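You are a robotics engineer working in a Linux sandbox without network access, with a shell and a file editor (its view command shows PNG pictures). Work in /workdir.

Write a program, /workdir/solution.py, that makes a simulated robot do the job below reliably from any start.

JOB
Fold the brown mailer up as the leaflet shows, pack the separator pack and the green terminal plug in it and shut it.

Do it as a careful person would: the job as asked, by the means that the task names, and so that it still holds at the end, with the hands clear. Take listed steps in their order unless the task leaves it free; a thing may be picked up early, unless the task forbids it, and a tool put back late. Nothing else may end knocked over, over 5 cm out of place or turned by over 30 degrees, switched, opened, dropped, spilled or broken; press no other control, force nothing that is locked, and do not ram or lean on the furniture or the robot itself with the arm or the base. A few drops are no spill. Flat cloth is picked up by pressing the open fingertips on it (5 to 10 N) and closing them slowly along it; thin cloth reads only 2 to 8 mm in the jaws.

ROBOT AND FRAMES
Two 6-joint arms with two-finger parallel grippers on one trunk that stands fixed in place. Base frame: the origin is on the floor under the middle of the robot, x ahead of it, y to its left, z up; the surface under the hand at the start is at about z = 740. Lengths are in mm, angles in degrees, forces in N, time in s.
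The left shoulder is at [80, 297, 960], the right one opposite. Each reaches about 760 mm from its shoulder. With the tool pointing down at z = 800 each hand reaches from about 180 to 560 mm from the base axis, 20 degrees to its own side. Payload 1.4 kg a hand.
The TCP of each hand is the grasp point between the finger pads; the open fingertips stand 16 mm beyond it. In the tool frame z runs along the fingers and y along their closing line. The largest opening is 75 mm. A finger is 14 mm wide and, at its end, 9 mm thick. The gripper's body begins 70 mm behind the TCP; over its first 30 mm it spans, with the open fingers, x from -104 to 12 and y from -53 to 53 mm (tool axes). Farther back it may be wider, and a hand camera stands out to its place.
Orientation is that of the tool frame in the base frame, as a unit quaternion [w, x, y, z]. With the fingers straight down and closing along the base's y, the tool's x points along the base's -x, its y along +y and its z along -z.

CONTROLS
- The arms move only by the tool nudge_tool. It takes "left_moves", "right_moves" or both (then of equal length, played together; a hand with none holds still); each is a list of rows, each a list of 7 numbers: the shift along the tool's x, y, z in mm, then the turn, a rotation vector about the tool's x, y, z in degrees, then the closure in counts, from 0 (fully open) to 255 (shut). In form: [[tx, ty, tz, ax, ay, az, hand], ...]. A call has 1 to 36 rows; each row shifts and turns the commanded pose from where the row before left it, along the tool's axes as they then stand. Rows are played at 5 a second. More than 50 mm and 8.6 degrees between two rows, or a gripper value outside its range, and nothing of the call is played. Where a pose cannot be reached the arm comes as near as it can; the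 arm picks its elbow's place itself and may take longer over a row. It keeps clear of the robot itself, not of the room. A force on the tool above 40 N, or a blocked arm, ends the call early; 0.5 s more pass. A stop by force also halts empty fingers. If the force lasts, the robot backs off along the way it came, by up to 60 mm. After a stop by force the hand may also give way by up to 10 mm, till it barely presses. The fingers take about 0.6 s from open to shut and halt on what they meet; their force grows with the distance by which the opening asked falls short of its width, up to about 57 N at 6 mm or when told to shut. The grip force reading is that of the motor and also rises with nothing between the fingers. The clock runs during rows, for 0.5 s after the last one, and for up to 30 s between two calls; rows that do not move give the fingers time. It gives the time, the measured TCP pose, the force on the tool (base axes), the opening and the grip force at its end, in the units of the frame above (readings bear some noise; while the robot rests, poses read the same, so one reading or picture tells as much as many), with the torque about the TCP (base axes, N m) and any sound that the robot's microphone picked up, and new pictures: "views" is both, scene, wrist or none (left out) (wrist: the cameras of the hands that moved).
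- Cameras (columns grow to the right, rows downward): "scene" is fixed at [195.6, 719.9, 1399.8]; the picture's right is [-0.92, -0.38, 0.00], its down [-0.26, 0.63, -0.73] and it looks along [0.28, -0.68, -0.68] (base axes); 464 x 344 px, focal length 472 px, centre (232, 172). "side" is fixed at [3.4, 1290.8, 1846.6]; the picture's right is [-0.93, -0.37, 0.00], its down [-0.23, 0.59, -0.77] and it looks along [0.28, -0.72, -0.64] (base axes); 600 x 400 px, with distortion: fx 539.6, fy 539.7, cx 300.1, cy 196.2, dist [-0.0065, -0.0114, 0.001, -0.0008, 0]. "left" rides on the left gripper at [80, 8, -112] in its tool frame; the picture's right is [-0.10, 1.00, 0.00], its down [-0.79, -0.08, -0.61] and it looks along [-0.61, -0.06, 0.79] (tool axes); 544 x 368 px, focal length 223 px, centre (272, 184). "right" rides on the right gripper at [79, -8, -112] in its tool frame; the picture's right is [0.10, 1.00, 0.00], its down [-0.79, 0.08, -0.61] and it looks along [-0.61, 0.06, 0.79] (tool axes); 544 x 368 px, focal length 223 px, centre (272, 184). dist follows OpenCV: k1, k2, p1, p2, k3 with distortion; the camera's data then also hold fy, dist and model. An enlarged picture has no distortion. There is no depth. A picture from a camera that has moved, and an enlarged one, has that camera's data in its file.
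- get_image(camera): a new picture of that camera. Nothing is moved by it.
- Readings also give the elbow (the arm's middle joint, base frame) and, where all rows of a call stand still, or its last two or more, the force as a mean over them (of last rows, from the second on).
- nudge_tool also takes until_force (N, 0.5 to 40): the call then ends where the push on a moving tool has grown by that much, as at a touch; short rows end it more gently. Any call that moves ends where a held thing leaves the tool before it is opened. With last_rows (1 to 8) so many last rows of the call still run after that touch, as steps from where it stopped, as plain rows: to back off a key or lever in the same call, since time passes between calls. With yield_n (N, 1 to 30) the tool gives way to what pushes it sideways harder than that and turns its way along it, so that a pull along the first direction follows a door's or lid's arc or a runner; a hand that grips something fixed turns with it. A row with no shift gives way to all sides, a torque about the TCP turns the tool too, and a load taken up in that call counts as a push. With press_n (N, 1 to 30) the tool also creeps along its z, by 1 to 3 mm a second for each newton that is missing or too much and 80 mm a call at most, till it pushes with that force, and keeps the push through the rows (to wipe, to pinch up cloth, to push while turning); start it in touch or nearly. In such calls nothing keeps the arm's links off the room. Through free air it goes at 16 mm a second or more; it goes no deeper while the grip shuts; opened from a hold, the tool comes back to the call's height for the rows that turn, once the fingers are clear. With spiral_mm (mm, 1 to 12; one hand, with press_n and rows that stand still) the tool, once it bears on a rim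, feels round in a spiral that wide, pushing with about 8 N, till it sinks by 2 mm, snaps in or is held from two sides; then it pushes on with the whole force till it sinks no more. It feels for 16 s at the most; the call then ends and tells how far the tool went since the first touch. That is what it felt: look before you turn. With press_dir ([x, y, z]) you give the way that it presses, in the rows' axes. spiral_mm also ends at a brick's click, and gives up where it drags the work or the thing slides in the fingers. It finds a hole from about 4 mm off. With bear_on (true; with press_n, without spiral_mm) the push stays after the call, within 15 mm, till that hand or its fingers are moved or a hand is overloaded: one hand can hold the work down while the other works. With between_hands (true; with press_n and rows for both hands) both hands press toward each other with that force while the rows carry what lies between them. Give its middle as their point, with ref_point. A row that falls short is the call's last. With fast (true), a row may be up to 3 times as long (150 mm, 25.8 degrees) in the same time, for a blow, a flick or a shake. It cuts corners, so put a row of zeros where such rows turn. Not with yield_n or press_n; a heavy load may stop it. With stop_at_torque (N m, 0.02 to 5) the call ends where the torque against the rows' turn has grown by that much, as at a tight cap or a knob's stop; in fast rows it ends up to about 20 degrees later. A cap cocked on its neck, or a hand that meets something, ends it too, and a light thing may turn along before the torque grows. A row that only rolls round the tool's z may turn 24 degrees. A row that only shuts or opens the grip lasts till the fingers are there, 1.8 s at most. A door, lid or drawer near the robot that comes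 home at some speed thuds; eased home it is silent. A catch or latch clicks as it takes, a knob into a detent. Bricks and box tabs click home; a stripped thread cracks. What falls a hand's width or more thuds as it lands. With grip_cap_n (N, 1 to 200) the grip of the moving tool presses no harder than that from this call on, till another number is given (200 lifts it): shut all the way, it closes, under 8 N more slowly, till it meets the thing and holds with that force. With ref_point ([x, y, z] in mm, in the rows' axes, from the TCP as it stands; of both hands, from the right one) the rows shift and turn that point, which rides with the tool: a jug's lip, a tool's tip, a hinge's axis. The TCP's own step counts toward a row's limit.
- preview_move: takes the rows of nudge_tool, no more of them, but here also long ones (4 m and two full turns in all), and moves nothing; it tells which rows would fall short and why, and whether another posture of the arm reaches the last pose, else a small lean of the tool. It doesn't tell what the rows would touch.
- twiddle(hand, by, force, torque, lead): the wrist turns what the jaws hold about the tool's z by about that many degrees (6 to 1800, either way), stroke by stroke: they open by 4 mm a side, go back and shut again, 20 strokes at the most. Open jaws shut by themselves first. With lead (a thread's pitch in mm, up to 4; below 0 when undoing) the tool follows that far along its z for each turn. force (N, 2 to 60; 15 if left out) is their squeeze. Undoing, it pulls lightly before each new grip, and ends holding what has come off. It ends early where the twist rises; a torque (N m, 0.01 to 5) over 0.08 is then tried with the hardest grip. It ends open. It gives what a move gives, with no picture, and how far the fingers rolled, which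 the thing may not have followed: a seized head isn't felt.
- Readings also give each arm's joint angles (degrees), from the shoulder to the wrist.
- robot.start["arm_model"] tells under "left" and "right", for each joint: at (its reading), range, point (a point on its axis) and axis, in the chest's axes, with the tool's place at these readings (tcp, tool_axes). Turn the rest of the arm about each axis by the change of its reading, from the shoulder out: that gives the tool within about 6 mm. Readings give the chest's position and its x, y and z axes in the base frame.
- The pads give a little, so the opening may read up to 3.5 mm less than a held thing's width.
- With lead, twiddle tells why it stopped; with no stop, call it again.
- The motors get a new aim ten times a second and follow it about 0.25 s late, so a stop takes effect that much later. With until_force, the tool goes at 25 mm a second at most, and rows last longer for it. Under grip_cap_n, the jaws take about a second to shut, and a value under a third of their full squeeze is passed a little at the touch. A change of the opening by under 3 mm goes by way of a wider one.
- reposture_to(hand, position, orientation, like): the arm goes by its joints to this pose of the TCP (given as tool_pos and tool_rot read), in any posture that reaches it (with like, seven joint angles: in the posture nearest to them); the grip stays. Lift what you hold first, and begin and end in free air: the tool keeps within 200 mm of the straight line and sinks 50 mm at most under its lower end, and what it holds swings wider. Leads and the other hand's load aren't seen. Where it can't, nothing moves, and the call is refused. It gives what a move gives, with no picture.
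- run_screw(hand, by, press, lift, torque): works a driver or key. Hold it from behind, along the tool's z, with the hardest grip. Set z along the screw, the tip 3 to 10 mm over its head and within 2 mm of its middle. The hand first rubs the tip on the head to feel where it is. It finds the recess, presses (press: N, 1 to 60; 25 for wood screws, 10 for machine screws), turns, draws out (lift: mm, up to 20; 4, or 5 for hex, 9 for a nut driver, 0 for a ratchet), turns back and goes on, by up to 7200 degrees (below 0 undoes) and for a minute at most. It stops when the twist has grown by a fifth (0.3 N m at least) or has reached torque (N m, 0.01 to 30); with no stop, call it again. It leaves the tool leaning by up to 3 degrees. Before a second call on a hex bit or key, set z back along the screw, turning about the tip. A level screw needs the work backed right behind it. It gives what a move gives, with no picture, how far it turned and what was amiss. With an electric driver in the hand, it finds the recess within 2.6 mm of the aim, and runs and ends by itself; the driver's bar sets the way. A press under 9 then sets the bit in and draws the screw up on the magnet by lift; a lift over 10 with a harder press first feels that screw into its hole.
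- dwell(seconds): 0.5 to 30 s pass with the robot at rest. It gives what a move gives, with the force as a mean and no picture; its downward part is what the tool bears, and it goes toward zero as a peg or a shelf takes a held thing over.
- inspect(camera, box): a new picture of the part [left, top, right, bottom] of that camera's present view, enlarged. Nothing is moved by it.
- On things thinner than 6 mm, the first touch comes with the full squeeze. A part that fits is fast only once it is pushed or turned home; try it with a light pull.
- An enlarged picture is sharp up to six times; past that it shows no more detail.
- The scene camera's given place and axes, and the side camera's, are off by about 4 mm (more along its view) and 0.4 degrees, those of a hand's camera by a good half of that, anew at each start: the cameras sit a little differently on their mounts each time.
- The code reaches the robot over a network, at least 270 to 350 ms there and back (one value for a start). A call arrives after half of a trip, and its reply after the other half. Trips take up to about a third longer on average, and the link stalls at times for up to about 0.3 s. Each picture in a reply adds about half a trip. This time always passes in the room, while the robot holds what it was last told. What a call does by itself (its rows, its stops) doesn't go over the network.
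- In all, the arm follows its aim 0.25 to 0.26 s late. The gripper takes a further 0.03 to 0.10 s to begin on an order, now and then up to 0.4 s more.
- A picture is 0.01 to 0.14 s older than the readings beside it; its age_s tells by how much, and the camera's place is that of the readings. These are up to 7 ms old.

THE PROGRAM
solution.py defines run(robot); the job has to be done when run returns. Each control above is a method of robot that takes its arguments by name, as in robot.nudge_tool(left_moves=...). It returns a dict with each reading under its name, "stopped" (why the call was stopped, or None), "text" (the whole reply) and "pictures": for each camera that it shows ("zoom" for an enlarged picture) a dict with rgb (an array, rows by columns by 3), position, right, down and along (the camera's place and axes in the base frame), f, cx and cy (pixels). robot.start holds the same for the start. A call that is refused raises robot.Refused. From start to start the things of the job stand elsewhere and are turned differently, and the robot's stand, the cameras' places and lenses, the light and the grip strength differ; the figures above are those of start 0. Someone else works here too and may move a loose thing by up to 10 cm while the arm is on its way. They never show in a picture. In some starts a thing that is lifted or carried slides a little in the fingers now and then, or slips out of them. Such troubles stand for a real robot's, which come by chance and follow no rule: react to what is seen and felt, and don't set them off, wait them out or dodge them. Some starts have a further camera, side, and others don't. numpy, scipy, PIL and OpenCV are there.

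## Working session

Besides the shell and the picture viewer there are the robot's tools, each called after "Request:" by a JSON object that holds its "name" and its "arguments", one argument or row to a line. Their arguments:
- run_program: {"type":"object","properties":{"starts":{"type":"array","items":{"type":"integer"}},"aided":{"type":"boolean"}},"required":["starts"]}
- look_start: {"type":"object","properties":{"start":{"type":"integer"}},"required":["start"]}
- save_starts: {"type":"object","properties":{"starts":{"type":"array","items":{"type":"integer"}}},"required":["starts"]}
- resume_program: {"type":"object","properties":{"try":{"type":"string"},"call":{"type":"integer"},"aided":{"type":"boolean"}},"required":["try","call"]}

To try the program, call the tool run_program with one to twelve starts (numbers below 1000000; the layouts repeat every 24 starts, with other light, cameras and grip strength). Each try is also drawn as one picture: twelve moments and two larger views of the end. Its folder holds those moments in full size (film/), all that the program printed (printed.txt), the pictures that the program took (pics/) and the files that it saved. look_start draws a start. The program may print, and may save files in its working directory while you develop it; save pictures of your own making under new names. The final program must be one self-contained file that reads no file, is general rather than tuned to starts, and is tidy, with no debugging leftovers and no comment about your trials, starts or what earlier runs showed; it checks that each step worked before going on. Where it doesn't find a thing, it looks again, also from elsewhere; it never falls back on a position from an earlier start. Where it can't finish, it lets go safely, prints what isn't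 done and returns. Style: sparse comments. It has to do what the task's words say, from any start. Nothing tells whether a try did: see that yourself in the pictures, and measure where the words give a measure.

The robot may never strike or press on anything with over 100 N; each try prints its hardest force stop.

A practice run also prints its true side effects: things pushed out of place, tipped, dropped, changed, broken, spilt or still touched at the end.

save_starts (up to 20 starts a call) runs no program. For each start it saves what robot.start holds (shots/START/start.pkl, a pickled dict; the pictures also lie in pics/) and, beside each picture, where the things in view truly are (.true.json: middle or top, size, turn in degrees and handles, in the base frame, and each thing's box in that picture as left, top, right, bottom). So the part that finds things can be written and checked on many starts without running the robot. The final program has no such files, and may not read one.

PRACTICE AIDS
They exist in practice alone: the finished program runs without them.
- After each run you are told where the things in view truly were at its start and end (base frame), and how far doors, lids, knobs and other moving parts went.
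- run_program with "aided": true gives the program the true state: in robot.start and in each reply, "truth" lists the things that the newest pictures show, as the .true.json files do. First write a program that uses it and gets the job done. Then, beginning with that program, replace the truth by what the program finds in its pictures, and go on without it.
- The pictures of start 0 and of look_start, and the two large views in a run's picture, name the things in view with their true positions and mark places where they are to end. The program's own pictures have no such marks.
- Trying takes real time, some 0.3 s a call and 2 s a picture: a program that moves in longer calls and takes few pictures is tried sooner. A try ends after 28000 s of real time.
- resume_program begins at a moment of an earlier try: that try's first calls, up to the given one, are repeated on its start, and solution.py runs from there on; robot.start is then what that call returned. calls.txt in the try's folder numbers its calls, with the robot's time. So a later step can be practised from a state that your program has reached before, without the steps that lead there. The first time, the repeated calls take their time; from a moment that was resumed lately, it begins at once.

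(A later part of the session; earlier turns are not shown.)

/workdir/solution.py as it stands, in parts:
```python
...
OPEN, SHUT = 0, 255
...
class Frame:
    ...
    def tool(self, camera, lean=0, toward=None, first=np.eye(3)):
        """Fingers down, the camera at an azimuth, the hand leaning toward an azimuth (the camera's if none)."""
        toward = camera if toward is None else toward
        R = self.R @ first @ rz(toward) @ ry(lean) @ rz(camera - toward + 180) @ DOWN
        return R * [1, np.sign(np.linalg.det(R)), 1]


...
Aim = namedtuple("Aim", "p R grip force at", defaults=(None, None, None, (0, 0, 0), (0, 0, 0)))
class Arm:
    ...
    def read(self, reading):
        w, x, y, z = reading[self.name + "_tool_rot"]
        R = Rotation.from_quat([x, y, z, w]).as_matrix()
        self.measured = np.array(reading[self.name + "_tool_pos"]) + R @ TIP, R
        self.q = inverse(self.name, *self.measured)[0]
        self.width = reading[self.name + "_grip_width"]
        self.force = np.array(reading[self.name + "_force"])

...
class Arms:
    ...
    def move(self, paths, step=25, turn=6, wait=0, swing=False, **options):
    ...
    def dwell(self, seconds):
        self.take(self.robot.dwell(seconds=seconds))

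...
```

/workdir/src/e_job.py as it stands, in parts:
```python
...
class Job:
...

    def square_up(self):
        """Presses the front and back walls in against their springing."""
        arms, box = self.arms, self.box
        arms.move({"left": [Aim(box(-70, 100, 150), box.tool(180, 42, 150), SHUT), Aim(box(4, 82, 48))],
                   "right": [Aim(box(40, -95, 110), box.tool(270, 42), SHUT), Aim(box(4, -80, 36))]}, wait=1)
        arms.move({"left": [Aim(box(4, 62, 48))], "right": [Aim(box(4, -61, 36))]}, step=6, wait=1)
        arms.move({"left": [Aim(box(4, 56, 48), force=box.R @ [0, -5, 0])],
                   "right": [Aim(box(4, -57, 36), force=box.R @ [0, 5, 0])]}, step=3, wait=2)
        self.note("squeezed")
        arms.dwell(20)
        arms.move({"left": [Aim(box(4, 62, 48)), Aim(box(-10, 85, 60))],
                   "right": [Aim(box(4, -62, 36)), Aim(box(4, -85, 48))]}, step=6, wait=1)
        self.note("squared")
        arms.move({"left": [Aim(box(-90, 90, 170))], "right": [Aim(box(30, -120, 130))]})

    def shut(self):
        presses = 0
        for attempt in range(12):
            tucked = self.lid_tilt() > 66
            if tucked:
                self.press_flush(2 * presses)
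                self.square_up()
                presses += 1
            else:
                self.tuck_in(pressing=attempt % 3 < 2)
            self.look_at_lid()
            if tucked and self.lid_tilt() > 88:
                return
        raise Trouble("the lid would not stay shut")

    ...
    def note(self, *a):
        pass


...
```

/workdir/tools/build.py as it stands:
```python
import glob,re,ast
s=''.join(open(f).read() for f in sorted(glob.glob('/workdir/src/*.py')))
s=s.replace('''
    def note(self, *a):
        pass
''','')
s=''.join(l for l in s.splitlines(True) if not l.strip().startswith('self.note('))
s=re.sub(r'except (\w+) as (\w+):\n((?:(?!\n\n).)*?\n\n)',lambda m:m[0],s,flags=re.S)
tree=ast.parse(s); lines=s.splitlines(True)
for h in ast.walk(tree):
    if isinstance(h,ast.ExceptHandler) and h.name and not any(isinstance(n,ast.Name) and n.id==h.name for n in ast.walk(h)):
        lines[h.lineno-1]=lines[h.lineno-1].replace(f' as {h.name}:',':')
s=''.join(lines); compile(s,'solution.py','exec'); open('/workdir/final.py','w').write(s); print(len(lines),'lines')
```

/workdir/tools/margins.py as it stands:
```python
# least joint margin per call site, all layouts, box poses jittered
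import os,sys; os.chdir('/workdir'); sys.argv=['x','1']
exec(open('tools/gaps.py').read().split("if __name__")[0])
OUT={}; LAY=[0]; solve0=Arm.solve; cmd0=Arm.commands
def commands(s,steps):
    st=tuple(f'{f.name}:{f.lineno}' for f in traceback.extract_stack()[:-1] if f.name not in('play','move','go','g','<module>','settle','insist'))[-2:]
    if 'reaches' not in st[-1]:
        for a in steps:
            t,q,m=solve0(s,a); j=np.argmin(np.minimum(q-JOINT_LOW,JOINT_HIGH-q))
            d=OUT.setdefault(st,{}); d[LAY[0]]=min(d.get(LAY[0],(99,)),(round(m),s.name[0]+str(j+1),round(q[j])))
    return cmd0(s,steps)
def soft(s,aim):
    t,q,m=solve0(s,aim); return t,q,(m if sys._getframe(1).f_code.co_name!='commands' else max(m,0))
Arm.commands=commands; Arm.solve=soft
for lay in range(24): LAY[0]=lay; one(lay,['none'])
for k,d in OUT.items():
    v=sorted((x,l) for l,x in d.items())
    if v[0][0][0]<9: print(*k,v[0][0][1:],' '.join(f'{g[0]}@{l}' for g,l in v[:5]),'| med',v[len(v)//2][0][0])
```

```bash
cd /workdir; for r in 084_start37 084_start48 084_start57 084_start71 084_start41 084_start49 087_start11; do echo == $r; grep -B2 -A4 -E "^ +squeezed" runs/$r/log.txt | grep -E "squeezed|squared|^L" | sed 's/, 74[12]\]/]/; s/  */ /g; s/\[ /[/g; s/ \]/]/g; s/ [lr][a-z][a-z]=[0-9]*//g; s/ fw=91//' | cut -c1-170; done
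```

```text
== 084_start37
 squeezed ([502, -94], -36, 0) bw=84 l=98 tf=81 w 0.2 0.0 el[-1.2 -1.9 -6.6] F[7. 6.3 -1.] er[1.9 0.9 2.2] F[-0.5 -7.7 0.5]
 squared ([502, -93], -36, 0) bw=85 l=97 tf=82 w 0.2 0.0 el[-1. 0.6 -7.7] F[7.9 1.3 -2.] er[-1.3 1.6 -0.1] F[1. 2.9 -2.3]
L46 lr 416 0.77 err[-7.3 0.8] 1.4 | l=92 tf=65 bw=88 | ([502, -93], -36, 0) l=97 tf=82
L47 lr 413 0.90 err[-6.8 -0.1] 1.1 | bw=88 l=93 | ([502, -93], -36, 0) l=97 tf=82
== 084_start48
 squeezed ([482, -100], -37, 0) bw=84 fw=90 l=96 tf=83 w 0.0 0.0 el[-1.2 0. -6.9] F[4.1 5.2 -0.9] er[1.9 -0.1 2.4] F[-0.3 -6. 0.8]
 squared ([481, -100], -37, 0) bw=84 l=95 tf=84 w 0.0 0.0 el[-0.5 0.6 -5.9] F[6.4 1. -1.9] er[-0.5 1.4 -1.5] F[1.8 4.2 -2.6]
L46 lr 462 0.84 err[-3.7 1.6] 1.0 | l=92 tf=66 bw=87 | ([481, -100], -37, 0) l=95 tf=84
L47 lr 456 0.88 err[-1.2 1.7] 0.8 | bw=87 l=92 | ([481, -100], -37, 0) l=95 tf=84
== 084_start57
 squeezed ([499, -83], -36, 0) bw=85 fw=89 l=96 tf=84 w 0.0 0.1 el[-1.1 0.3 -8.8] F[1.1 5.9 -1.5] er[2.2 0.5 3.5] F[-1.7 -4.6 1.]
 squared ([499, -84], -35, 0) bw=86 l=95 tf=84 w 0.0 0.1 el[-0.3 1.7 -7.] F[6.8 1.5 -2.] er[0.8 0.6 -1.7] F[1.7 4.1 -2.3]
L47 lr 434 0.91 err[-4.7 2.2] 1.2 | l=93 tf=74 bw=89 | ([499, -84], -35, 0) l=95 tf=84
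L48 lr 425 0.95 err[-4.3 1.] 1.3 | bw=89 l=92 | ([499, -84], -35, 0) l=95 tf=84
== 084_start71
L48 lr 492 0.79 err[-0.7 -0.9] 0.7 | bw=83 l=94 | ([483, -88], -39, 0) fw=86 l=92 tf=86
 squeezed ([484, -91], -37, 0) bw=85 fw=86 l=98 tf=81 w 0.1 0.0 el[-4.3 1. -6.2] F[1.9 5.9 -0.7] er[-1.2 -3.8 -0.8] F[-2.5 -8.5 -0.2]
 squared ([484, -92], -37, 0) bw=85 fw=90 l=97 tf=82 w 0.1 0.0 el[-1.2 1.4 -6.4] F[7.9 1.8 -1.9] er[0.7 -0.1 -0.7] F[2.5 4.1 -2.5]
L49 lr 488 0.85 err[-3.6 1.6] 1.7 | l=91 tf=68 bw=86 | ([484, -92], -37, 0) fw=90 l=97 tf=82
L50 lr 465 0.94 err[-4.6 1.8] 1.6 | bw=88 l=94 | ([484, -92], -37, 0) fw=90 l=97 tf=82
== 084_start41
 squeezed ([492, -75], -34, 0) bw=88 l=94 tf=85 w 0.0 0.0 el[-1.1 0.5 -4.8] F[2.8 6.7 -0.9] er[3.4 0.7 4.3] F[-0.8 -6.7 1.1]
 squared ([493, -74], -34, 0) bw=89 l=93 tf=87 w 0.0 0.0 el[0.4 1.2 -6.] F[8.3 0.8 -2.1] er[2.7 0.9 -0.5] F[2.1 2.5 -3.]
L48 lr 399 0.88 err[-5.3 2.7] 1.3 | l=89 tf=79 bw=91 | ([493, -74], -34, 0) l=93 tf=87
L49 lr 401 0.92 err[-4.8 2.4] 1.1 | bw=90 l=91 | ([493, -74], -34, 0) l=93 tf=87
== 084_start49
 squeezed ([481, -74], -35, 0) bw=89 l=91 tf=88 w 0.0 0.1 el[-1. 0.3 -4.7] F[4.1 6.1 -1.] er[6.1 1.6 6.8] F[-0.6 -8.2 2.8]
 squared ([481, -74], -35, 0) bw=89 l=91 tf=88 w 0.0 0.1 el[-1.2 -0.2 -5.6] F[7.5 1.9 -2.1] er[2.7 0.5 0.3] F[1.6 3.9 -2.9]
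L47 lr 460 0.83 err[-1.1 0.3] 0.6 | l=87 tf=71 bw=89 | ([481, -74], -35, 0) l=91 tf=88
L48 lr 370 0.91 err[-1.5 0.9] 0.3 | bw=90 l=91 | ([481, -74], -35, 0) l=91 tf=88
== 087_start11
 squeezed ([471, -74], -35, 0) bw=89 l=93 tf=87 w 0.0 0.0 el[-0.5 2.8 -4.4] F[4. 6.4 -0.7] er[1.7 1.4 4.4] F[-0.5 -7.8 2.3]
 squared ([469, -74], -35, 0) bw=89 l=93 tf=87 w 0.0 0.0 el[-2.7 1.9 -8.3] F[5.8 1.1 -2.] er[-0.9 2.2 -0.2] F[1.4 4.3 -2.1]
L47 lr 434 0.86 err[-0.8 2.] 0.6 | l=89 tf=69 bw=91 | ([469, -74], -35, 0) l=93 tf=87
L48 lr 381 0.88 err[0.5 3.3] 0.4 | bw=91 l=91 | ([469, -74], -35, 0) l=93 tf=87
```

```bash
cd /workdir; python3 - <<'E'
import re
p='/workdir/src/e_job.py'; s=open(p).read()
a=s.index('    def square_up(self):'); b=s.index('    def shut(self):')
s=s[:a]+'''    def square_up(self):
        """Presses the front and back walls in against their springing."""
        arms, box = self.arms, self.box

        def pinch(out, force=0):
            return {"left": [Aim(box(16, 56 + out, 53), force=box.R @ [0, -force, 0])],
                    "right": [Aim(box(16, -56 - out, 40), force=box.R @ [0, force, 0])]}
        arms.move({"left": [Aim(box(-70, 100, 150), box.tool(180, 42, 150), SHUT), Aim(box(16, 82, 53))],
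                   "right": [Aim(box(40, -95, 110), box.tool(270, 42), SHUT), Aim(box(16, -80, 40))]}, wait=1)
        arms.move(pinch(6), step=6, wait=1)
        for force in (3, 6, 9):
            arms.move(pinch(0, force), step=3, wait=2)
            self.note("squeezed", force)
        arms.dwell(20)
        self.note("dwelt")
        arms.move(pinch(6), step=6)
        arms.move(pinch(28), step=6, wait=1)
        self.note("squared")
        arms.move({"left": [Aim(box(-10, 88, 70)), Aim(box(-90, 90, 170))], "right": [Aim(box(30, -120, 130))]})

'''+s[b:]
open(p,'w').write(s)
E
python3 tools/margins.py 2>&1 | tail -14; python3 tools/build.py; cp drv.py solution.py
```

```text
raise_walls:705 tip_back:328 ('r6', 111) 5@11 5@15 6@8 6@16 6@18 | med 7
raise_walls:707 turn_front_ear:377 ('r4', 81) 5@5 5@7 5@20 6@0 6@12 | med 9
raise_walls:707 turn_front_ear:379 ('r4', 86) 0@7 1@5 1@20 2@0 2@2 | med 5
raise_back:388 hold:275 ('r4', 81) 5@7 6@5 6@20 7@0 7@2 | med 9
raise_back:393 rise:285 ('r4', 82) 4@5 4@7 4@20 5@0 5@12 | med 8
raise_back:394 aside:185 ('r4', 80) 6@7 7@5 7@20 8@0 8@2 | med 11
bend_tuck:567 turn_tuck:544 ('l4', -80) 6@9 6@15 6@19 6@20 6@22 | med 9
bend_tuck:567 turn_tuck:547 ('l4', -80) 6@9 6@15 6@19 6@20 6@22 | med 9
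bend_tuck:567 turn_tuck:552 ('l4', -79) 6@8 6@12 6@16 6@18 9@4 | med 10
bend_tuck:567 turn_tuck:556 ('l5', 168) 8@2 8@3 8@8 8@11 8@12 | med 10
bend_tuck:567 turn_tuck:559 ('l5', 171) 5@12 6@2 6@3 6@8 6@11 | med 8
1694 lines
```

Request:
{"name": "run_program", "arguments": {
  "starts": [108,109,110,111,112,113,114,115,116,117,118,119],
  "aided": true
}}

```text
start 108: the program ran to its end; ended at 1223 s after 840 calls; force stops 0; side effects: none; picture: runs/088_start108/film.png
truly, at the start (base frame, mm): brown mailer middle [404.0, -66.0, 741.0], turned -88.0 degrees; separator pack middle [494.0, 114.0, 749.0], turned -82.0 degrees; brown mailer inside top [408.0, -66.0, 742.0], turned -88.0 degrees; green terminal plug middle [329.0, -353.0, 749.0], turned 175.0 degrees; brown mailer right front ear middle [325.0, -175.0, 741.0], turned to -0.0 degrees (shut 90.0, open 0.0); brown mailer right wall top middle [408.0, -214.0, 741.0], turned to -0.0 degrees (shut 90.0, open 0.0); brown mailer right outer wall middle [407.0, -182.0, 741.0], turned to -0.0 degrees (shut 90.0, open 0.0); brown mailer right inner wall middle [409.0, -246.0, 741.0], turned to 0.0 degrees (shut 90.0, open 0.0); brown mailer front wall middle [321.0, -68.0, 741.0], turned to 0.0 degrees (shut 90.0, open 0.0); brown mailer right back ear middle [489.0, -171.0, 741.0], turned to 0.0 degrees (shut 90.0, open 0.0); brown mailer back wall middle [488.0, -64.0, 741.0], turned to 0.0 degrees (shut 90.0, open 0.0); brown mailer right lid wing middle [574.0, -161.0, 741.0], turned to 0.0 degrees (shut 90.0, open 0.0); brown mailer left front ear middle [319.0, 39.0, 741.0], turned to -0.0 degrees (shut 90.0, open 0.0); brown mailer left outer wall middle [401.0, 50.0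, 741.0], turned to -0.0 degrees (shut 90.0, open 0.0); brown mailer lid middle [570.0, -62.0, 741.0], turned to -0.0 degrees (shut 90.0, open 0.0); brown mailer left back ear middle [483.0, 43.0, 741.0], turned to 0.0 degrees (shut 90.0, open 0.0)
truly, at the end (base frame, mm): brown mailer middle [458.0, -94.0, 741.0], turned -38.0 degrees; separator pack middle [439.0, -77.0, 751.0], turned 48.0 degrees; brown mailer inside top [461.0, -91.0, 742.0], turned -38.0 degrees; green terminal plug middle [479.0, -112.0, 751.0], turned -127.0 degrees; brown mailer left wall top middle [392.0, -42.0, 801.0], turned to 86.9 degrees (shut 90.0, open 0.0); brown mailer left lid wing middle [399.0, -47.0, 778.0], turned to 95.9 degrees (shut 90.0, open 0.0); brown mailer left outer wall middle [390.0, -41.0, 771.0], turned to 89.6 degrees (shut 90.0, open 0.0); brown mailer left inner wall middle [395.0, -44.0, 772.0], turned to 92.4 degrees (shut 90.0, open 0.0); brown mailer left back ear middle [411.0, -19.0, 769.0], turned to 89.5 degrees (shut 90.0, open 0.0); brown mailer left front ear middle [374.0, -66.0, 769.0], turned to 89.5 degrees (shut 90.0, open 0.0); brown mailer front wall middle [425.0, -136.0, 771.0], turned to 90.6 degrees (shut 90.0, open 0.0); brown mailer tuck flap middle [427.0, -134.0, 773.0], turned to 88.7 degrees (shut 90.0, open 0.0); brown mailer right front ear middle [506.0, -169.0, 769.0], turned to 89.5 degrees (shut 90.0, open 0.0); brown mailer lid middle [459.0, -93.0, 800.0], turned to 90.9 degrees (shut 90.0, open 0.0); brown mailer right wall top middle [524.0, -146.0, 801.0], turned to 84.2 degrees (shut 90.0, open 0.0); brown mailer right lid wing middle [518.0, -140.0, 778.0], turned to 95.3 degrees (shut 90.0, open 0.0)
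truly, parts that move: brown mailer right front ear turns from 90 (shut) to 0 (open) degrees: -0 at the start, -11.6 to 156.4 on the way, 89.5 at the end; brown mailer right wall top turns from 90 (shut) to 0 (open) degrees: -0 at the start, -0 to 87.9 on the way, 84.2 at the end; brown mailer right outer wall turns from 90 (shut) to 0 (open) degrees: -0 at the start, -0.4 to 90.4 on the way, 89.6 at the end; brown mailer right inner wall turns from 90 (shut) to 0 (open) degrees: 0 at the start, 0 to 127.4 on the way, 95.1 at the end; brown mailer front wall turns from 90 (shut) to 0 (open) degrees: 0 at the start, 0 to 146.6 on the way, 90.6 at the end; brown mailer right back ear turns from 90 (shut) to 0 (open) degrees: 0 at the start, 0 to 172 on the way, 89.5 at the end; brown mailer back wall turns from 90 (shut) to 0 (open) degrees: 0 at the start, -0.4 to 90.5 on the way, 89.8 at the end; brown mailer right lid wing turns from 90 (shut) to 0 (open) degrees: 0 at the start, -1 to 164.6 on the way, 95.3 at the end
END

start 109: the program ran to its end; ended at 1176 s after 814 calls; force stops 0; side effects: none; picture: runs/088_start109/film.png
truly, at the start (base frame, mm): brown mailer middle [311.0, 144.0, 741.0], turned -92.0 degrees; separator pack middle [467.0, 443.0, 749.0], turned -107.0 degrees; brown mailer inside top [315.0, 144.0, 742.0], turned -92.0 degrees; green terminal plug middle [278.0, -158.0, 749.0], turned 115.0 degrees; brown mailer right wall top middle [306.0, -4.0, 741.0], turned to 0.0 degrees (shut 90.0, open 0.0); brown mailer right outer wall middle [307.0, 28.0, 741.0], turned to -0.0 degrees (shut 90.0, open 0.0); brown mailer right inner wall middle [305.0, -36.0, 741.0], turned to 0.0 degrees (shut 90.0, open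 0.0); brown mailer right front ear middle [225.0, 40.0, 741.0], turned to -0.0 degrees (shut 90.0, open 0.0); brown mailer right back ear middle [389.0, 35.0, 741.0], turned to 0.0 degrees (shut 90.0, open 0.0); brown mailer front wall middle [228.0, 147.0, 741.0], turned to 0.0 degrees (shut 90.0, open 0.0); brown mailer back wall middle [394.0, 142.0, 741.0], turned to -0.0 degrees (shut 90.0, open 0.0); brown mailer right lid wing middle [474.0, 39.0, 741.0], turned to 0.0 degrees (shut 90.0, open 0.0); brown mailer lid middle [477.0, 139.0, 741.0], turned to -0.0 degrees (shut 90.0, open 0.0); brown mailer left inner wall middle [317.0, 324.0, 741.0], turned to 0.0 degrees (shut 90.0, open 0.0); brown mailer left front ear middle [233.0, 254.0, 741.0], turned to -0.0 degrees (shut 90.0, open 0.0); brown mailer left outer wall middle [315.0, 260.0, 741.0], turned to -0.0 degrees (shut 90.0, open 0.0)
truly, at the end (base frame, mm): brown mailer middle [490.0, -101.0, 741.0], turned -35.0 degrees; separator pack middle [466.0, -85.0, 751.0], turned -129.0 degrees; green terminal plug middle [510.0, -119.0, 751.0], turned 56.0 degrees; brown mailer left wall top middle [421.0, -53.0, 801.0], turned to 86.1 degrees (shut 90.0, open 0.0); brown mailer left lid wing middle [429.0, -57.0, 777.0], turned to 96.0 degrees (shut 90.0, open 0.0); brown mailer left outer wall middle [419.0, -52.0, 771.0], turned to 89.6 degrees (shut 90.0, open 0.0); brown mailer left inner wall middle [423.0, -55.0, 772.0], turned to 93.2 degrees (shut 90.0, open 0.0); brown mailer left back ear middle [438.0, -29.0, 770.0], turned to 89.5 degrees (shut 90.0, open 0.0); brown mailer left front ear middle [404.0, -78.0, 769.0], turned to 89.5 degrees (shut 90.0, open 0.0); brown mailer front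 wall middle [460.0, -145.0, 771.0], turned to 91.3 degrees (shut 90.0, open 0.0); brown mailer tuck flap middle [461.0, -143.0, 770.0], turned to 86.7 degrees (shut 90.0, open 0.0); brown mailer right front ear middle [542.0, -173.0, 769.0], turned to 89.5 degrees (shut 90.0, open 0.0); brown mailer lid middle [491.0, -99.0, 799.0], turned to 92.8 degrees (shut 90.0, open 0.0); brown mailer right wall top middle [559.0, -149.0, 801.0], turned to 86.4 degrees (shut 90.0, open 0.0); brown mailer right lid wing middle [553.0, -143.0, 777.0], turned to 95.5 degrees (shut 90.0, open 0.0); brown mailer right inner wall middle [556.0, -147.0, 772.0], turned to 92.8 degrees (shut 90.0, open 0.0)
truly, parts that move: brown mailer right wall top turns from 90 (shut) to 0 (open) degrees: 0 at the start, 0 to 89.1 on the way, 86.4 at the end; brown mailer right outer wall turns from 90 (shut) to 0 (open) degrees: -0 at the start, -0.7 to 90.4 on the way, 89.6 at the end; brown mailer right inner wall turns from 90 (shut) to 0 (open) degrees: 0 at the start, -0.1 to 128.8 on the way, 92.8 at the end; brown mailer right front ear turns from 90 (shut) to 0 (open) degrees: -0 at the start, -11.6 to 158.3 on the way, 89.5 at the end; brown mailer right back ear turns from 90 (shut) to 0 (open) degrees: 0 at the start, 0 to 172 on the way, 89.5 at the end; brown mailer front wall turns from 90 (shut) to 0 (open) degrees: 0 at the start, 0 to 146.6 on the way, 91.3 at the end; brown mailer back wall turns from 90 (shut) to 0 (open) degrees: -0 at the start, -0.6 to 90.6 on the way, 89.2 at the end; brown mailer right lid wing turns from 90 (shut) to 0 (open) degrees: 0 at the start, 0 to 166.3 on the way, 95.5 at the end
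END

start 110: the program ran to its end; ended at 1253 s after 879 calls; force stops 0; side effects: none; picture: runs/088_start110/film.png
truly, at the start (base frame, mm): brown mailer middle [349.0, 155.0, 741.0], turned -113.0 degrees; separator pack middle [586.0, 331.0, 749.0], turned 3.0 degrees; brown mailer inside top [352.0, 153.0, 742.0], turned -113.0 degrees; green terminal plug middle [217.0, -340.0, 749.0], turned -13.0 degrees; brown mailer left front ear middle [315.0, 285.0, 741.0], turned to -0.0 degrees (shut 90.0, open 0.0); brown mailer left inner wall middle [419.0, 321.0, 741.0], turned to 0.0 degrees (shut 90.0, open 0.0); brown mailer left wall top middle [407.0, 291.0, 741.0], turned to 0.0 degrees (shut 90.0, open 0.0); brown mailer left outer wall middle [394.0, 262.0, 741.0], turned to -0.0 degrees (shut 90.0, open 0.0); brown mailer front wall middle [272.0, 187.0, 741.0], turned to 0.0 degrees (shut 90.0, open 0.0); brown mailer left back ear middle [466.0, 221.0, 741.0], turned to 0.0 degrees (shut 90.0, open 0.0)
truly, at the end (base frame, mm): brown mailer middle [485.0, -81.0, 741.0], turned -36.0 degrees; separator pack middle [458.0, -63.0, 751.0], turned 50.0 degrees; brown mailer inside top [487.0, -78.0, 742.0], turned -36.0 degrees; green terminal plug middle [504.0, -95.0, 751.0], turned 55.0 degrees; brown mailer left wall top middle [417.0, -32.0, 801.0], turned to 87.0 degrees (shut 90.0, open 0.0); brown mailer left lid wing middle [424.0, -36.0, 778.0], turned to 93.9 degrees (shut 90.0, open 0.0); brown mailer left outer wall middle [415.0, -31.0, 771.0], turned to 89.6 degrees (shut 90.0, open 0.0); brown mailer left inner wall middle [419.0, -34.0, 772.0], turned to 92.3 degrees (shut 90.0, open 0.0); brown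 mailer left back ear middle [435.0, -8.0, 770.0], turned to 89.5 degrees (shut 90.0, open 0.0); brown mailer left front ear middle [400.0, -56.0, 769.0], turned to 89.5 degrees (shut 90.0, open 0.0); brown mailer tuck flap middle [455.0, -122.0, 773.0], turned to 88.0 degrees (shut 90.0, open 0.0); brown mailer front wall middle [454.0, -124.0, 771.0], turned to 91.3 degrees (shut 90.0, open 0.0); brown mailer right front ear middle [536.0, -154.0, 769.0], turned to 89.5 degrees (shut 90.0, open 0.0); brown mailer lid middle [486.0, -80.0, 800.0], turned to 91.5 degrees (shut 90.0, open 0.0); brown mailer right wall top middle [553.0, -130.0, 801.0], turned to 85.0 degrees (shut 90.0, open 0.0); brown mailer right lid wing middle [547.0, -124.0, 778.0], turned to 95.3 degrees (shut 90.0, open 0.0)
truly, parts that move: brown mailer left front ear turns from 90 (shut) to 0 (open) degrees: -0 at the start, -10.4 to 168 on the way, 89.5 at the end; brown mailer left inner wall turns from 90 (shut) to 0 (open) degrees: 0 at the start, -0.6 to 128.3 on the way, 92.3 at the end; brown mailer left wall top turns from 90 (shut) to 0 (open) degrees: 0 at the start, 0 to 89.1 on the way, 87 at the end; brown mailer left outer wall turns from 90 (shut) to 0 (open) degrees: -0 at the start, -0.6 to 90.4 on the way, 89.6 at the end; brown mailer front wall turns from 90 (shut) to 0 (open) degrees: 0 at the start, 0 to 146.1 on the way, 91.3 at the end; brown mailer left back ear turns from 90 (shut) to 0 (open) degrees: 0 at the start, 0 to 172 on the way, 89.5 at the end; brown mailer right inner wall turns from 90 (shut) to 0 (open) degrees: 0 at the start, 0 to 129.5 on the way, 94.2 at the end; brown mailer right back ear turns from 90 (shut) to 0 (open) degrees: 0 at the start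, 0 to 172 on the way, 89.5 at the end
END

start 111: the program ran to its end; ended at 1293 s after 906 calls; force stops 0; side effects: none; picture: runs/088_start111/film.png
truly, at the start (base frame, mm): brown mailer middle [376.0, 51.0, 741.0], turned -115.0 degrees; separator pack middle [512.0, 228.0, 751.0], turned -118.0 degrees; brown mailer inside top [379.0, 50.0, 742.0], turned -115.0 degrees; green terminal plug middle [455.0, -203.0, 749.0], turned 51.0 degrees; brown mailer left front ear middle [347.0, 183.0, 741.0], turned to -0.0 degrees (shut 90.0, open 0.0); brown mailer left inner wall middle [453.0, 214.0, 741.0], turned to -0.0 degrees (shut 90.0, open 0.0); brown mailer left wall top middle [439.0, 185.0, 741.0], turned to -0.0 degrees (shut 90.0, open 0.0); brown mailer right inner wall middle [298.0, -111.0, 741.0], turned to -0.0 degrees (shut 90.0, open 0.0); brown mailer left outer wall middle [425.0, 156.0, 741.0], turned to -0.0 degrees (shut 90.0, open 0.0); brown mailer right wall top middle [312.0, -83.0, 741.0], turned to -0.0 degrees (shut 90.0, open 0.0)
truly, at the end (base frame, mm): brown mailer middle [480.0, -71.0, 741.0], turned -30.0 degrees; separator pack middle [459.0, -58.0, 751.0], turned -121.0 degrees; brown mailer inside top [482.0, -67.0, 742.0], turned -30.0 degrees; brown mailer left wall top middle [407.0, -29.0, 801.0], turned to 85.5 degrees (shut 90.0, open 0.0); brown mailer left lid wing middle [415.0, -32.0, 777.0], turned to 95.6 degrees (shut 90.0, open 0.0); brown mailer left outer wall middle [405.0, -28.0, 771.0], turned to 89.6 degrees (shut 90.0, open 0.0); brown mailer left inner wall middle [410.0, -30.0, 772.0], turned to 93.8 degrees (shut 90.0, open 0.0); brown mailer left back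 ear middle [423.0, -2.0, 770.0], turned to 89.5 degrees (shut 90.0, open 0.0); brown mailer front wall middle [453.0, -116.0, 771.0], turned to 91.3 degrees (shut 90.0, open 0.0); brown mailer left front ear middle [393.0, -54.0, 769.0], turned to 89.5 degrees (shut 90.0, open 0.0); brown mailer tuck flap middle [454.0, -115.0, 770.0], turned to 86.6 degrees (shut 90.0, open 0.0); brown mailer right front ear middle [537.0, -138.0, 769.0], turned to 89.5 degrees (shut 90.0, open 0.0); brown mailer lid middle [481.0, -69.0, 799.0], turned to 92.9 degrees (shut 90.0, open 0.0); brown mailer right wall top middle [552.0, -113.0, 801.0], turned to 85.2 degrees (shut 90.0, open 0.0); brown mailer right lid wing middle [545.0, -107.0, 777.0], turned to 96.5 degrees (shut 90.0, open 0.0); brown mailer right inner wall middle [550.0, -111.0, 772.0], turned to 94.1 degrees (shut 90.0, open 0.0)
truly, parts that move: brown mailer left front ear turns from 90 (shut) to 0 (open) degrees: -0 at the start, -10.5 to 168 on the way, 89.5 at the end; brown mailer left inner wall turns from 90 (shut) to 0 (open) degrees: -0 at the start, -0.4 to 130.8 on the way, 93.8 at the end; brown mailer left wall top turns from 90 (shut) to 0 (open) degrees: -0 at the start, -0 to 88 on the way, 85.5 at the end; brown mailer right inner wall turns from 90 (shut) to 0 (open) degrees: -0 at the start, -0 to 130.5 on the way, 94.1 at the end; brown mailer left outer wall turns from 90 (shut) to 0 (open) degrees: -0 at the start, -0.4 to 90.4 on the way, 89.6 at the end; brown mailer right wall top turns from 90 (shut) to 0 (open) degrees: -0 at the start, -0 to 88.6 on the way, 85.2 at the end; brown mailer right back ear turns from 90 (shut) to 0 (open) degrees: 0 at the start, 0 to 172 on the way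, 89.5 at the end; brown mailer right outer wall turns from 90 (shut) to 0 (open) degrees: -0 at the start, -0.2 to 90.4 on the way, 89.6 at the end
END

start 112: the program ran to its end; ended at 1262 s after 899 calls; force stops 0; side effects: none; picture: runs/088_start112/film.png
truly, at the start (base frame, mm): brown mailer middle [391.0, -41.0, 741.0], turned -38.0 degrees; separator pack middle [679.0, 243.0, 749.0], turned -7.0 degrees; brown mailer inside top [393.0, -38.0, 742.0], turned -38.0 degrees; green terminal plug middle [613.0, -309.0, 749.0], turned 112.0 degrees; brown mailer left lid wing middle [416.0, 152.0, 741.0], turned to 0.0 degrees (shut 90.0, open 0.0); brown mailer right front ear middle [424.0, -171.0, 741.0], turned to -0.0 degrees (shut 90.0, open 0.0)
truly, at the end (base frame, mm): brown mailer middle [462.0, -91.0, 741.0], turned -37.0 degrees; separator pack middle [443.0, -82.0, 751.0], turned 52.0 degrees; brown mailer inside top [464.0, -88.0, 742.0], turned -37.0 degrees; green terminal plug middle [483.0, -112.0, 751.0], turned -125.0 degrees; brown mailer left wall top middle [395.0, -41.0, 801.0], turned to 86.4 degrees (shut 90.0, open 0.0); brown mailer left lid wing middle [402.0, -45.0, 778.0], turned to 94.8 degrees (shut 90.0, open 0.0); brown mailer left outer wall middle [393.0, -40.0, 771.0], turned to 89.6 degrees (shut 90.0, open 0.0); brown mailer left inner wall middle [397.0, -43.0, 772.0], turned to 92.9 degrees (shut 90.0, open 0.0); brown mailer tuck flap middle [432.0, -132.0, 774.0], turned to 88.5 degrees (shut 90.0, open 0.0); brown mailer front wall middle [431.0, -134.0, 771.0], turned to 91.3 degrees (shut 90.0, open 0.0); brown mailer left back ear middle [413.0, -17.0, 770.0], turned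 to 89.5 degrees (shut 90.0, open 0.0); brown mailer left front ear middle [377.0, -65.0, 769.0], turned to 89.5 degrees (shut 90.0, open 0.0); brown mailer right front ear middle [512.0, -165.0, 769.0], turned to 89.5 degrees (shut 90.0, open 0.0); brown mailer lid middle [463.0, -90.0, 801.0], turned to 91.1 degrees (shut 90.0, open 0.0); brown mailer right wall top middle [529.0, -141.0, 801.0], turned to 86.2 degrees (shut 90.0, open 0.0); brown mailer right lid wing middle [523.0, -135.0, 778.0], turned to 95.2 degrees (shut 90.0, open 0.0)
truly, parts that move: brown mailer left lid wing turns from 90 (shut) to 0 (open) degrees: 0 at the start, -0.7 to 162.1 on the way, 94.8 at the end; brown mailer right front ear turns from 90 (shut) to 0 (open) degrees: -0 at the start, -10.8 to 156.4 on the way, 89.5 at the end; brown mailer left back ear turns from 90 (shut) to 0 (open) degrees: 0 at the start, 0 to 172 on the way, 89.5 at the end; brown mailer left wall top turns from 90 (shut) to 0 (open) degrees: -0 at the start, -0 to 88.2 on the way, 86.4 at the end; brown mailer left outer wall turns from 90 (shut) to 0 (open) degrees: -0 at the start, -0.1 to 90.4 on the way, 89.6 at the end; brown mailer left inner wall turns from 90 (shut) to 0 (open) degrees: -0 at the start, -0.4 to 127.1 on the way, 92.9 at the end; brown mailer front wall turns from 90 (shut) to 0 (open) degrees: 0 at the start, -1.6 to 146.3 on the way, 91.3 at the end; brown mailer back wall turns from 90 (shut) to 0 (open) degrees: -0 at the start, -0.6 to 90.8 on the way, 89.1 at the end
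END

start 113: the program ran to its end; ended at 1242 s after 843 calls; force stops 0; side effects: none; picture: runs/088_start113/film.png
truly, at the start (base frame, mm): brown mailer middle [427.0, 86.0, 741.0], turned -104.0 degrees; separator pack middle [342.0, 308.0, 749.0], turned -118.0 degrees; brown mailer inside top [431.0, 85.0, 742.0], turned -104.0 degrees; green terminal plug middle [618.0, -188.0, 749.0], turned -70.0 degrees; brown mailer left front ear middle [374.0, 209.0, 741.0], turned to -0.0 degrees (shut 90.0, open 0.0); brown mailer left wall top middle [463.0, 229.0, 741.0], turned to 0.0 degrees (shut 90.0, open 0.0); brown mailer left outer wall middle [455.0, 198.0, 741.0], turned to -0.0 degrees (shut 90.0, open 0.0); brown mailer left inner wall middle [471.0, 260.0, 741.0], turned to 0.0 degrees (shut 90.0, open 0.0); brown mailer front wall middle [346.0, 106.0, 741.0], turned to 0.0 degrees (shut 90.0, open 0.0); brown mailer left back ear middle [532.0, 169.0, 741.0], turned to 0.0 degrees (shut 90.0, open 0.0); brown mailer back wall middle [508.0, 65.0, 741.0], turned to -0.0 degrees (shut 90.0, open 0.0); brown mailer right front ear middle [321.0, 2.0, 741.0], turned to -0.0 degrees (shut 90.0, open 0.0); brown mailer right outer wall middle [398.0, -27.0, 741.0], turned to -0.0 degrees (shut 90.0, open 0.0); brown mailer left lid wing middle [613.0, 142.0, 741.0], turned to 0.0 degrees (shut 90.0, open 0.0); brown mailer right wall top middle [390.0, -58.0, 741.0], turned to 0.0 degrees (shut 90.0, open 0.0); brown mailer lid middle [588.0, 45.0, 741.0], turned to -0.0 degrees (shut 90.0, open 0.0)
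truly, at the end (base frame, mm): brown mailer middle [485.0, -87.0, 741.0], turned -33.0 degrees; separator pack middle [466.0, -74.0, 751.0], turned -124.0 degrees; brown mailer inside top [488.0, -83.0, 742.0], turned -33.0 degrees; green terminal plug middle [504.0, -107.0, 751.0], turned 58.0 degrees; brown mailer left wall top middle [415.0, -41.0, 801.0], turned to 86.4 degrees (shut 90.0, open 0.0); brown mailer left lid wing middle [423.0, -44.0, 777.0], turned to 96.0 degrees (shut 90.0, open 0.0); brown mailer left outer wall middle [413.0, -39.0, 771.0], turned to 89.6 degrees (shut 90.0, open 0.0); brown mailer left inner wall middle [418.0, -42.0, 772.0], turned to 92.9 degrees (shut 90.0, open 0.0); brown mailer left back ear middle [432.0, -15.0, 770.0], turned to 89.5 degrees (shut 90.0, open 0.0); brown mailer left front ear middle [399.0, -65.0, 769.0], turned to 89.5 degrees (shut 90.0, open 0.0); brown mailer front wall middle [456.0, -131.0, 771.0], turned to 91.3 degrees (shut 90.0, open 0.0); brown mailer tuck flap middle [457.0, -129.0, 770.0], turned to 86.6 degrees (shut 90.0, open 0.0); brown mailer right front ear middle [539.0, -157.0, 769.0], turned to 89.5 degrees (shut 90.0, open 0.0); brown mailer lid middle [486.0, -85.0, 799.0], turned to 92.9 degrees (shut 90.0, open 0.0); brown mailer right wall top middle [555.0, -133.0, 801.0], turned to 85.5 degrees (shut 90.0, open 0.0); brown mailer right lid wing middle [549.0, -127.0, 777.0], turned to 94.8 degrees (shut 90.0, open 0.0)
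truly, parts that move: brown mailer left front ear turns from 90 (shut) to 0 (open) degrees: -0 at the start, -11.5 to 168.5 on the way, 89.5 at the end; brown mailer left wall top turns from 90 (shut) to 0 (open) degrees: 0 at the start, -1.2 to 88.4 on the way, 86.4 at the end; brown mailer left outer wall turns from 90 (shut) to 0 (open) degrees: -0 at the start, -0.4 to 90.4 on the way, 89.6 at the end; brown mailer left inner wall turns from 90 (shut) to 0 (open) degrees: 0 at the start, -0.3 to 131.7 on the way, 92.9 at the end; brown mailer front wall turns from 90 (shut) to 0 (open) degrees: 0 at the start, 0 to 146.6 on the way, 91.3 at the end; brown mailer left back ear turns from 90 (shut) to 0 (open) degrees: 0 at the start, 0 to 172 on the way, 89.5 at the end; brown mailer back wall turns from 90 (shut) to 0 (open) degrees: -0 at the start, -0.6 to 91 on the way, 89.3 at the end; brown mailer right front ear turns from 90 (shut) to 0 (open) degrees: -0 at the start, -11.5 to 163.1 on the way, 89.5 at the end
END

start 114: the program ran to its end; ended at 785 s after 548 calls; force stops 0; side effects: spares box lid is still touched; spares box left back ear is still touched; picture: runs/088_start114/film.png
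truly, at the start (base frame, mm): brown mailer middle [347.0, 98.0, 741.0], turned -65.0 degrees; separator pack middle [449.0, 315.0, 750.0], turned -180.0 degrees; brown mailer inside top [351.0, 99.0, 742.0], turned -65.0 degrees; green terminal plug middle [551.0, -166.0, 749.0], turned 94.0 degrees; brown mailer left outer wall middle [298.0, 202.0, 741.0], turned to 0.0 degrees (shut 90.0, open 0.0); brown mailer left back ear middle [375.0, 229.0, 741.0], turned to 0.0 degrees (shut 90.0, open 0.0); brown mailer left wall top middle [284.0, 231.0, 741.0], turned to 0.0 degrees (shut 90.0, open 0.0); brown mailer left inner wall middle [270.0, 260.0, 741.0], turned to 0.0 degrees (shut 90.0, open 0.0); brown mailer left front ear middle [228.0, 159.0, 741.0], turned to -0.0 degrees (shut 90.0, open 0.0); brown mailer back wall middle [423.0, 134.0, 741.0], turned to -0.0 degrees (shut 90.0, open 0.0); brown mailer left lid wing middle [455.0, 260.0, 741.0], turned to -0.0 degrees (shut 90.0, open 0.0); brown mailer front wall middle [272.0, 62.0, 741.0], turned to -0.0 degrees (shut 90.0, open 0.0); brown mailer lid middle [497.0, 169.0, 741.0], turned to -0.0 degrees (shut 90.0, open 0.0); brown mailer right back ear middle [467.0, 36.0, 741.0], turned to 0.0 degrees (shut 90.0, open 0.0); brown mailer right outer wall middle [397.0, -7.0, 741.0], turned to -0.0 degrees (shut 90.0, open 0.0); brown mailer tuck flap middle [569.0, 203.0, 741.0], turned to 0.0 degrees (shut 90.0, open 0.0)
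truly, at the end (base frame, mm): brown mailer middle [424.0, 16.0, 741.0], turned -90.0 degrees; separator pack middle [370.0, 399.0, 749.0], turned -178.0 degrees; brown mailer inside top [428.0, 16.0, 742.0], turned -90.0 degrees; green terminal plug middle [382.0, -388.0, 749.0], turned -1.0 degrees; brown mailer left back ear middle [456.0, 99.0, 770.0], turned to 90.7 degrees (shut 90.0, open 0.0); brown mailer right inner wall middle [424.0, -80.0, 803.0], turned to 74.9 degrees (shut 90.0, open 0.0); brown mailer left outer wall middle [425.0, 132.0, 741.0], turned to 0.7 degrees (shut 90.0, open 0.0); brown mailer right lid wing middle [483.0, -84.0, 854.0], turned to 0.1 degrees (shut 90.0, open 0.0); brown mailer right wall top middle [423.0, -107.0, 791.0], turned to 34.2 degrees (shut 90.0, open 0.0); brown mailer left wall top middle [425.0, 164.0, 742.0], turned to 0.5 degrees (shut 90.0, open 0.0); brown mailer right front ear middle [389.0, -69.0, 773.0], turned to 86.7 degrees (shut 90.0, open 0.0); brown mailer left front ear middle [367.0, 123.0, 769.0], turned to -1.0 degrees (shut 90.0, open 0.0); brown mailer right back ear middle [455.0, -68.0, 770.0], turned to 89.7 degrees (shut 90.0, open 0.0); brown mailer right outer wall middle [424.0, -89.0, 765.0], turned to 51.7 degrees (shut 90.0, open 0.0); brown mailer left lid wing middle [484.0, 115.0, 854.0], turned to -0.5 degrees (shut 90.0, open 0.0); brown mailer back wall middle [479.0, 16.0, 771.0], turned to 88.3 degrees (shut 90.0, open 0.0)
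truly, parts that move: brown mailer left outer wall turns from 90 (shut) to 0 (open) degrees: 0 at the start, -0.2 to 1.2 on the way, 0.7 at the end; brown mailer left back ear turns from 90 (shut) to 0 (open) degrees: 0 at the start, 0 to 172 on the way, 90.7 at the end; brown mailer left wall top turns from 90 (shut) to 0 (open) degrees: 0 at the start, 0 to 10 on the way, 0.5 at the end; brown mailer left inner wall turns from 90 (shut) to 0 (open) degrees: 0 at the start, -0.5 to 50.8 on the way, 21 at the end; brown mailer left front ear turns from 90 (shut) to 0 (open) degrees: -0 at the start, -9.8 to -0 on the way, -1 at the end; brown mailer back wall turns from 90 (shut) to 0 (open) degrees: -0 at the start, -0.9 to 90.5 on the way, 88.3 at the end; brown mailer left lid wing turns from 90 (shut) to 0 (open) degrees: -0 at the start, -0.5 to 0.4 on the way, -0.5 at the end; brown mailer front wall turns from 90 (shut) to 0 (open) degrees: -0 at the start, -0 to 145.8 on the way, 81.2 at the end
TROUBLE the tabs of the right wall did not go home ['f:4', '

start 115: the program ran to its end; ended at 1257 s after 848 calls; force stops 0; side effects: none; picture: runs/088_start115/film.png
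truly, at the start (base frame, mm): brown mailer middle [278.0, -4.0, 741.0], turned -104.0 degrees; separator pack middle [525.0, 357.0, 749.0], turned -48.0 degrees; brown mailer inside top [282.0, -5.0, 742.0], turned -104.0 degrees; green terminal plug middle [595.0, -185.0, 749.0], turned -51.0 degrees; brown mailer left inner wall middle [321.0, 171.0, 741.0], turned to 0.0 degrees (shut 90.0, open 0.0); brown mailer left wall top middle [313.0, 140.0, 741.0], turned to 0.0 degrees (shut 90.0, open 0.0); brown mailer left outer wall middle [306.0, 109.0, 741.0], turned to -0.0 degrees (shut 90.0, open 0.0); brown mailer left back ear middle [383.0, 80.0, 741.0], turned to 0.0 degrees (shut 90.0, open 0.0); brown mailer left front ear middle [224.0, 119.0, 741.0], turned to -0.0 degrees (shut 90.0, open 0.0); brown mailer left lid wing middle [464.0, 53.0, 741.0], turned to 0.0 degrees (shut 90.0, open 0.0); brown mailer back wall middle [359.0, -24.0, 741.0], turned to -0.0 degrees (shut 90.0, open 0.0); brown mailer front wall middle [197.0, 16.0, 741.0], turned to 0.0 degrees (shut 90.0, open 0.0); brown mailer lid middle [439.0, -43.0, 741.0], turned to -0.0 degrees (shut 90.0, open 0.0); brown mailer right inner wall middle [235.0, -179.0, 741.0], turned to 0.0 degrees (shut 90.0, open 0.0); brown mailer tuck flap middle [516.0, -62.0, 741.0], turned to -0.0 degrees (shut 90.0, open 0.0); leaflet middle [701.0, 160.0, 873.0], turned -86.0 degrees
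truly, at the end (base frame, mm): brown mailer middle [470.0, -97.0, 741.0], turned -38.0 degrees; separator pack middle [444.0, -80.0, 751.0], turned 50.0 degrees; brown mailer inside top [473.0, -94.0, 742.0], turned -38.0 degrees; green terminal plug middle [491.0, -108.0, 751.0], turned 54.0 degrees; brown mailer left wall top middle [405.0, -45.0, 801.0], turned to 87.5 degrees (shut 90.0, open 0.0); brown mailer left lid wing middle [412.0, -50.0, 779.0], turned to 97.9 degrees (shut 90.0, open 0.0); brown mailer left outer wall middle [403.0, -44.0, 771.0], turned to 89.6 degrees (shut 90.0, open 0.0); brown mailer left inner wall middle [407.0, -47.0, 772.0], turned to 91.8 degrees (shut 90.0, open 0.0); brown mailer left back ear middle [424.0, -21.0, 770.0], turned to 89.5 degrees (shut 90.0, open 0.0); brown mailer left front ear middle [387.0, -68.0, 769.0], turned to 89.5 degrees (shut 90.0, open 0.0); brown mailer tuck flap middle [439.0, -137.0, 774.0], turned to 88.5 degrees (shut 90.0, open 0.0); brown mailer front wall middle [438.0, -139.0, 771.0], turned to 91.3 degrees (shut 90.0, open 0.0); brown mailer lid middle [472.0, -95.0, 801.0], turned to 91.1 degrees (shut 90.0, open 0.0); brown mailer right front ear middle [518.0, -172.0, 769.0], turned to 89.5 degrees (shut 90.0, open 0.0); brown mailer right wall top middle [536.0, -149.0, 801.0], turned to 86.3 degrees (shut 90.0, open 0.0); brown mailer right lid wing middle [529.0, -142.0, 779.0], turned to 99.4 degrees (shut 90.0, open 0.0)
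truly, parts that move: brown mailer left inner wall turns from 90 (shut) to 0 (open) degrees: 0 at the start, -0.4 to 129.6 on the way, 91.8 at the end; brown mailer left wall top turns from 90 (shut) to 0 (open) degrees: 0 at the start, 0 to 89.5 on the way, 87.5 at the end; brown mailer left outer wall turns from 90 (shut) to 0 (open) degrees: -0 at the start, -0.2 to 90.4 on the way, 89.6 at the end; brown mailer left back ear turns from 90 (shut) to 0 (open) degrees: 0 at the start, 0 to 172 on the way, 89.5 at the end; brown mailer left front ear turns from 90 (shut) to 0 (open) degrees: -0 at the start, -10.1 to 172 on the way, 89.5 at the end; brown mailer left lid wing turns from 90 (shut) to 0 (open) degrees: 0 at the start, -1.1 to 164 on the way, 97.9 at the end; brown mailer back wall turns from 90 (shut) to 0 (open) degrees: -0 at the start, -1 to 90.5 on the way, 89.1 at the end; brown mailer front wall turns from 90 (shut) to 0 (open) degrees: 0 at the start, 0 to 145.9 on the way, 91.3 at the end
END

start 116: the program ran to its end; ended at 1375 s after 930 calls; force stops 0; side effects: none; picture: runs/088_start116/film.png
truly, at the start (base frame, mm): brown mailer middle [335.0, 25.0, 741.0], turned -115.0 degrees; separator pack middle [410.0, 242.0, 750.0], turned 92.0 degrees; brown mailer inside top [339.0, 24.0, 742.0], turned -115.0 degrees; green terminal plug middle [443.0, -221.0, 749.0], turned 31.0 degrees; brown mailer right wall top middle [274.0, -109.0, 741.0], turned to 0.0 degrees (shut 90.0, open 0.0); brown mailer right inner wall middle [260.0, -138.0, 741.0], turned to 0.0 degrees (shut 90.0, open 0.0); brown mailer right outer wall middle [287.0, -80.0, 741.0], turned to -0.0 degrees (shut 90.0, open 0.0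); brown mailer right back ear middle [365.0, -106.0, 741.0], turned to 0.0 degrees (shut 90.0, open 0.0); brown mailer right front ear middle [216.0, -38.0, 741.0], turned to -0.0 degrees (shut 90.0, open 0.0); brown mailer right lid wing middle [446.0, -135.0, 741.0], turned to 0.0 degrees (shut 90.0, open 0.0); brown mailer back wall middle [411.0, -10.0, 741.0], turned to -0.0 degrees (shut 90.0, open 0.0); brown mailer front wall middle [260.0, 60.0, 741.0], turned to 0.0 degrees (shut 90.0, open 0.0); brown mailer lid middle [486.0, -44.0, 741.0], turned to -0.0 degrees (shut 90.0, open 0.0); brown mailer tuck flap middle [558.0, -77.0, 741.0], turned to -0.0 degrees (shut 90.0, open 0.0); brown mailer left back ear middle [454.0, 88.0, 741.0], turned to 0.0 degrees (shut 90.0, open 0.0); brown mailer left outer wall middle [384.0, 131.0, 741.0], turned to -0.0 degrees (shut 90.0, open 0.0)
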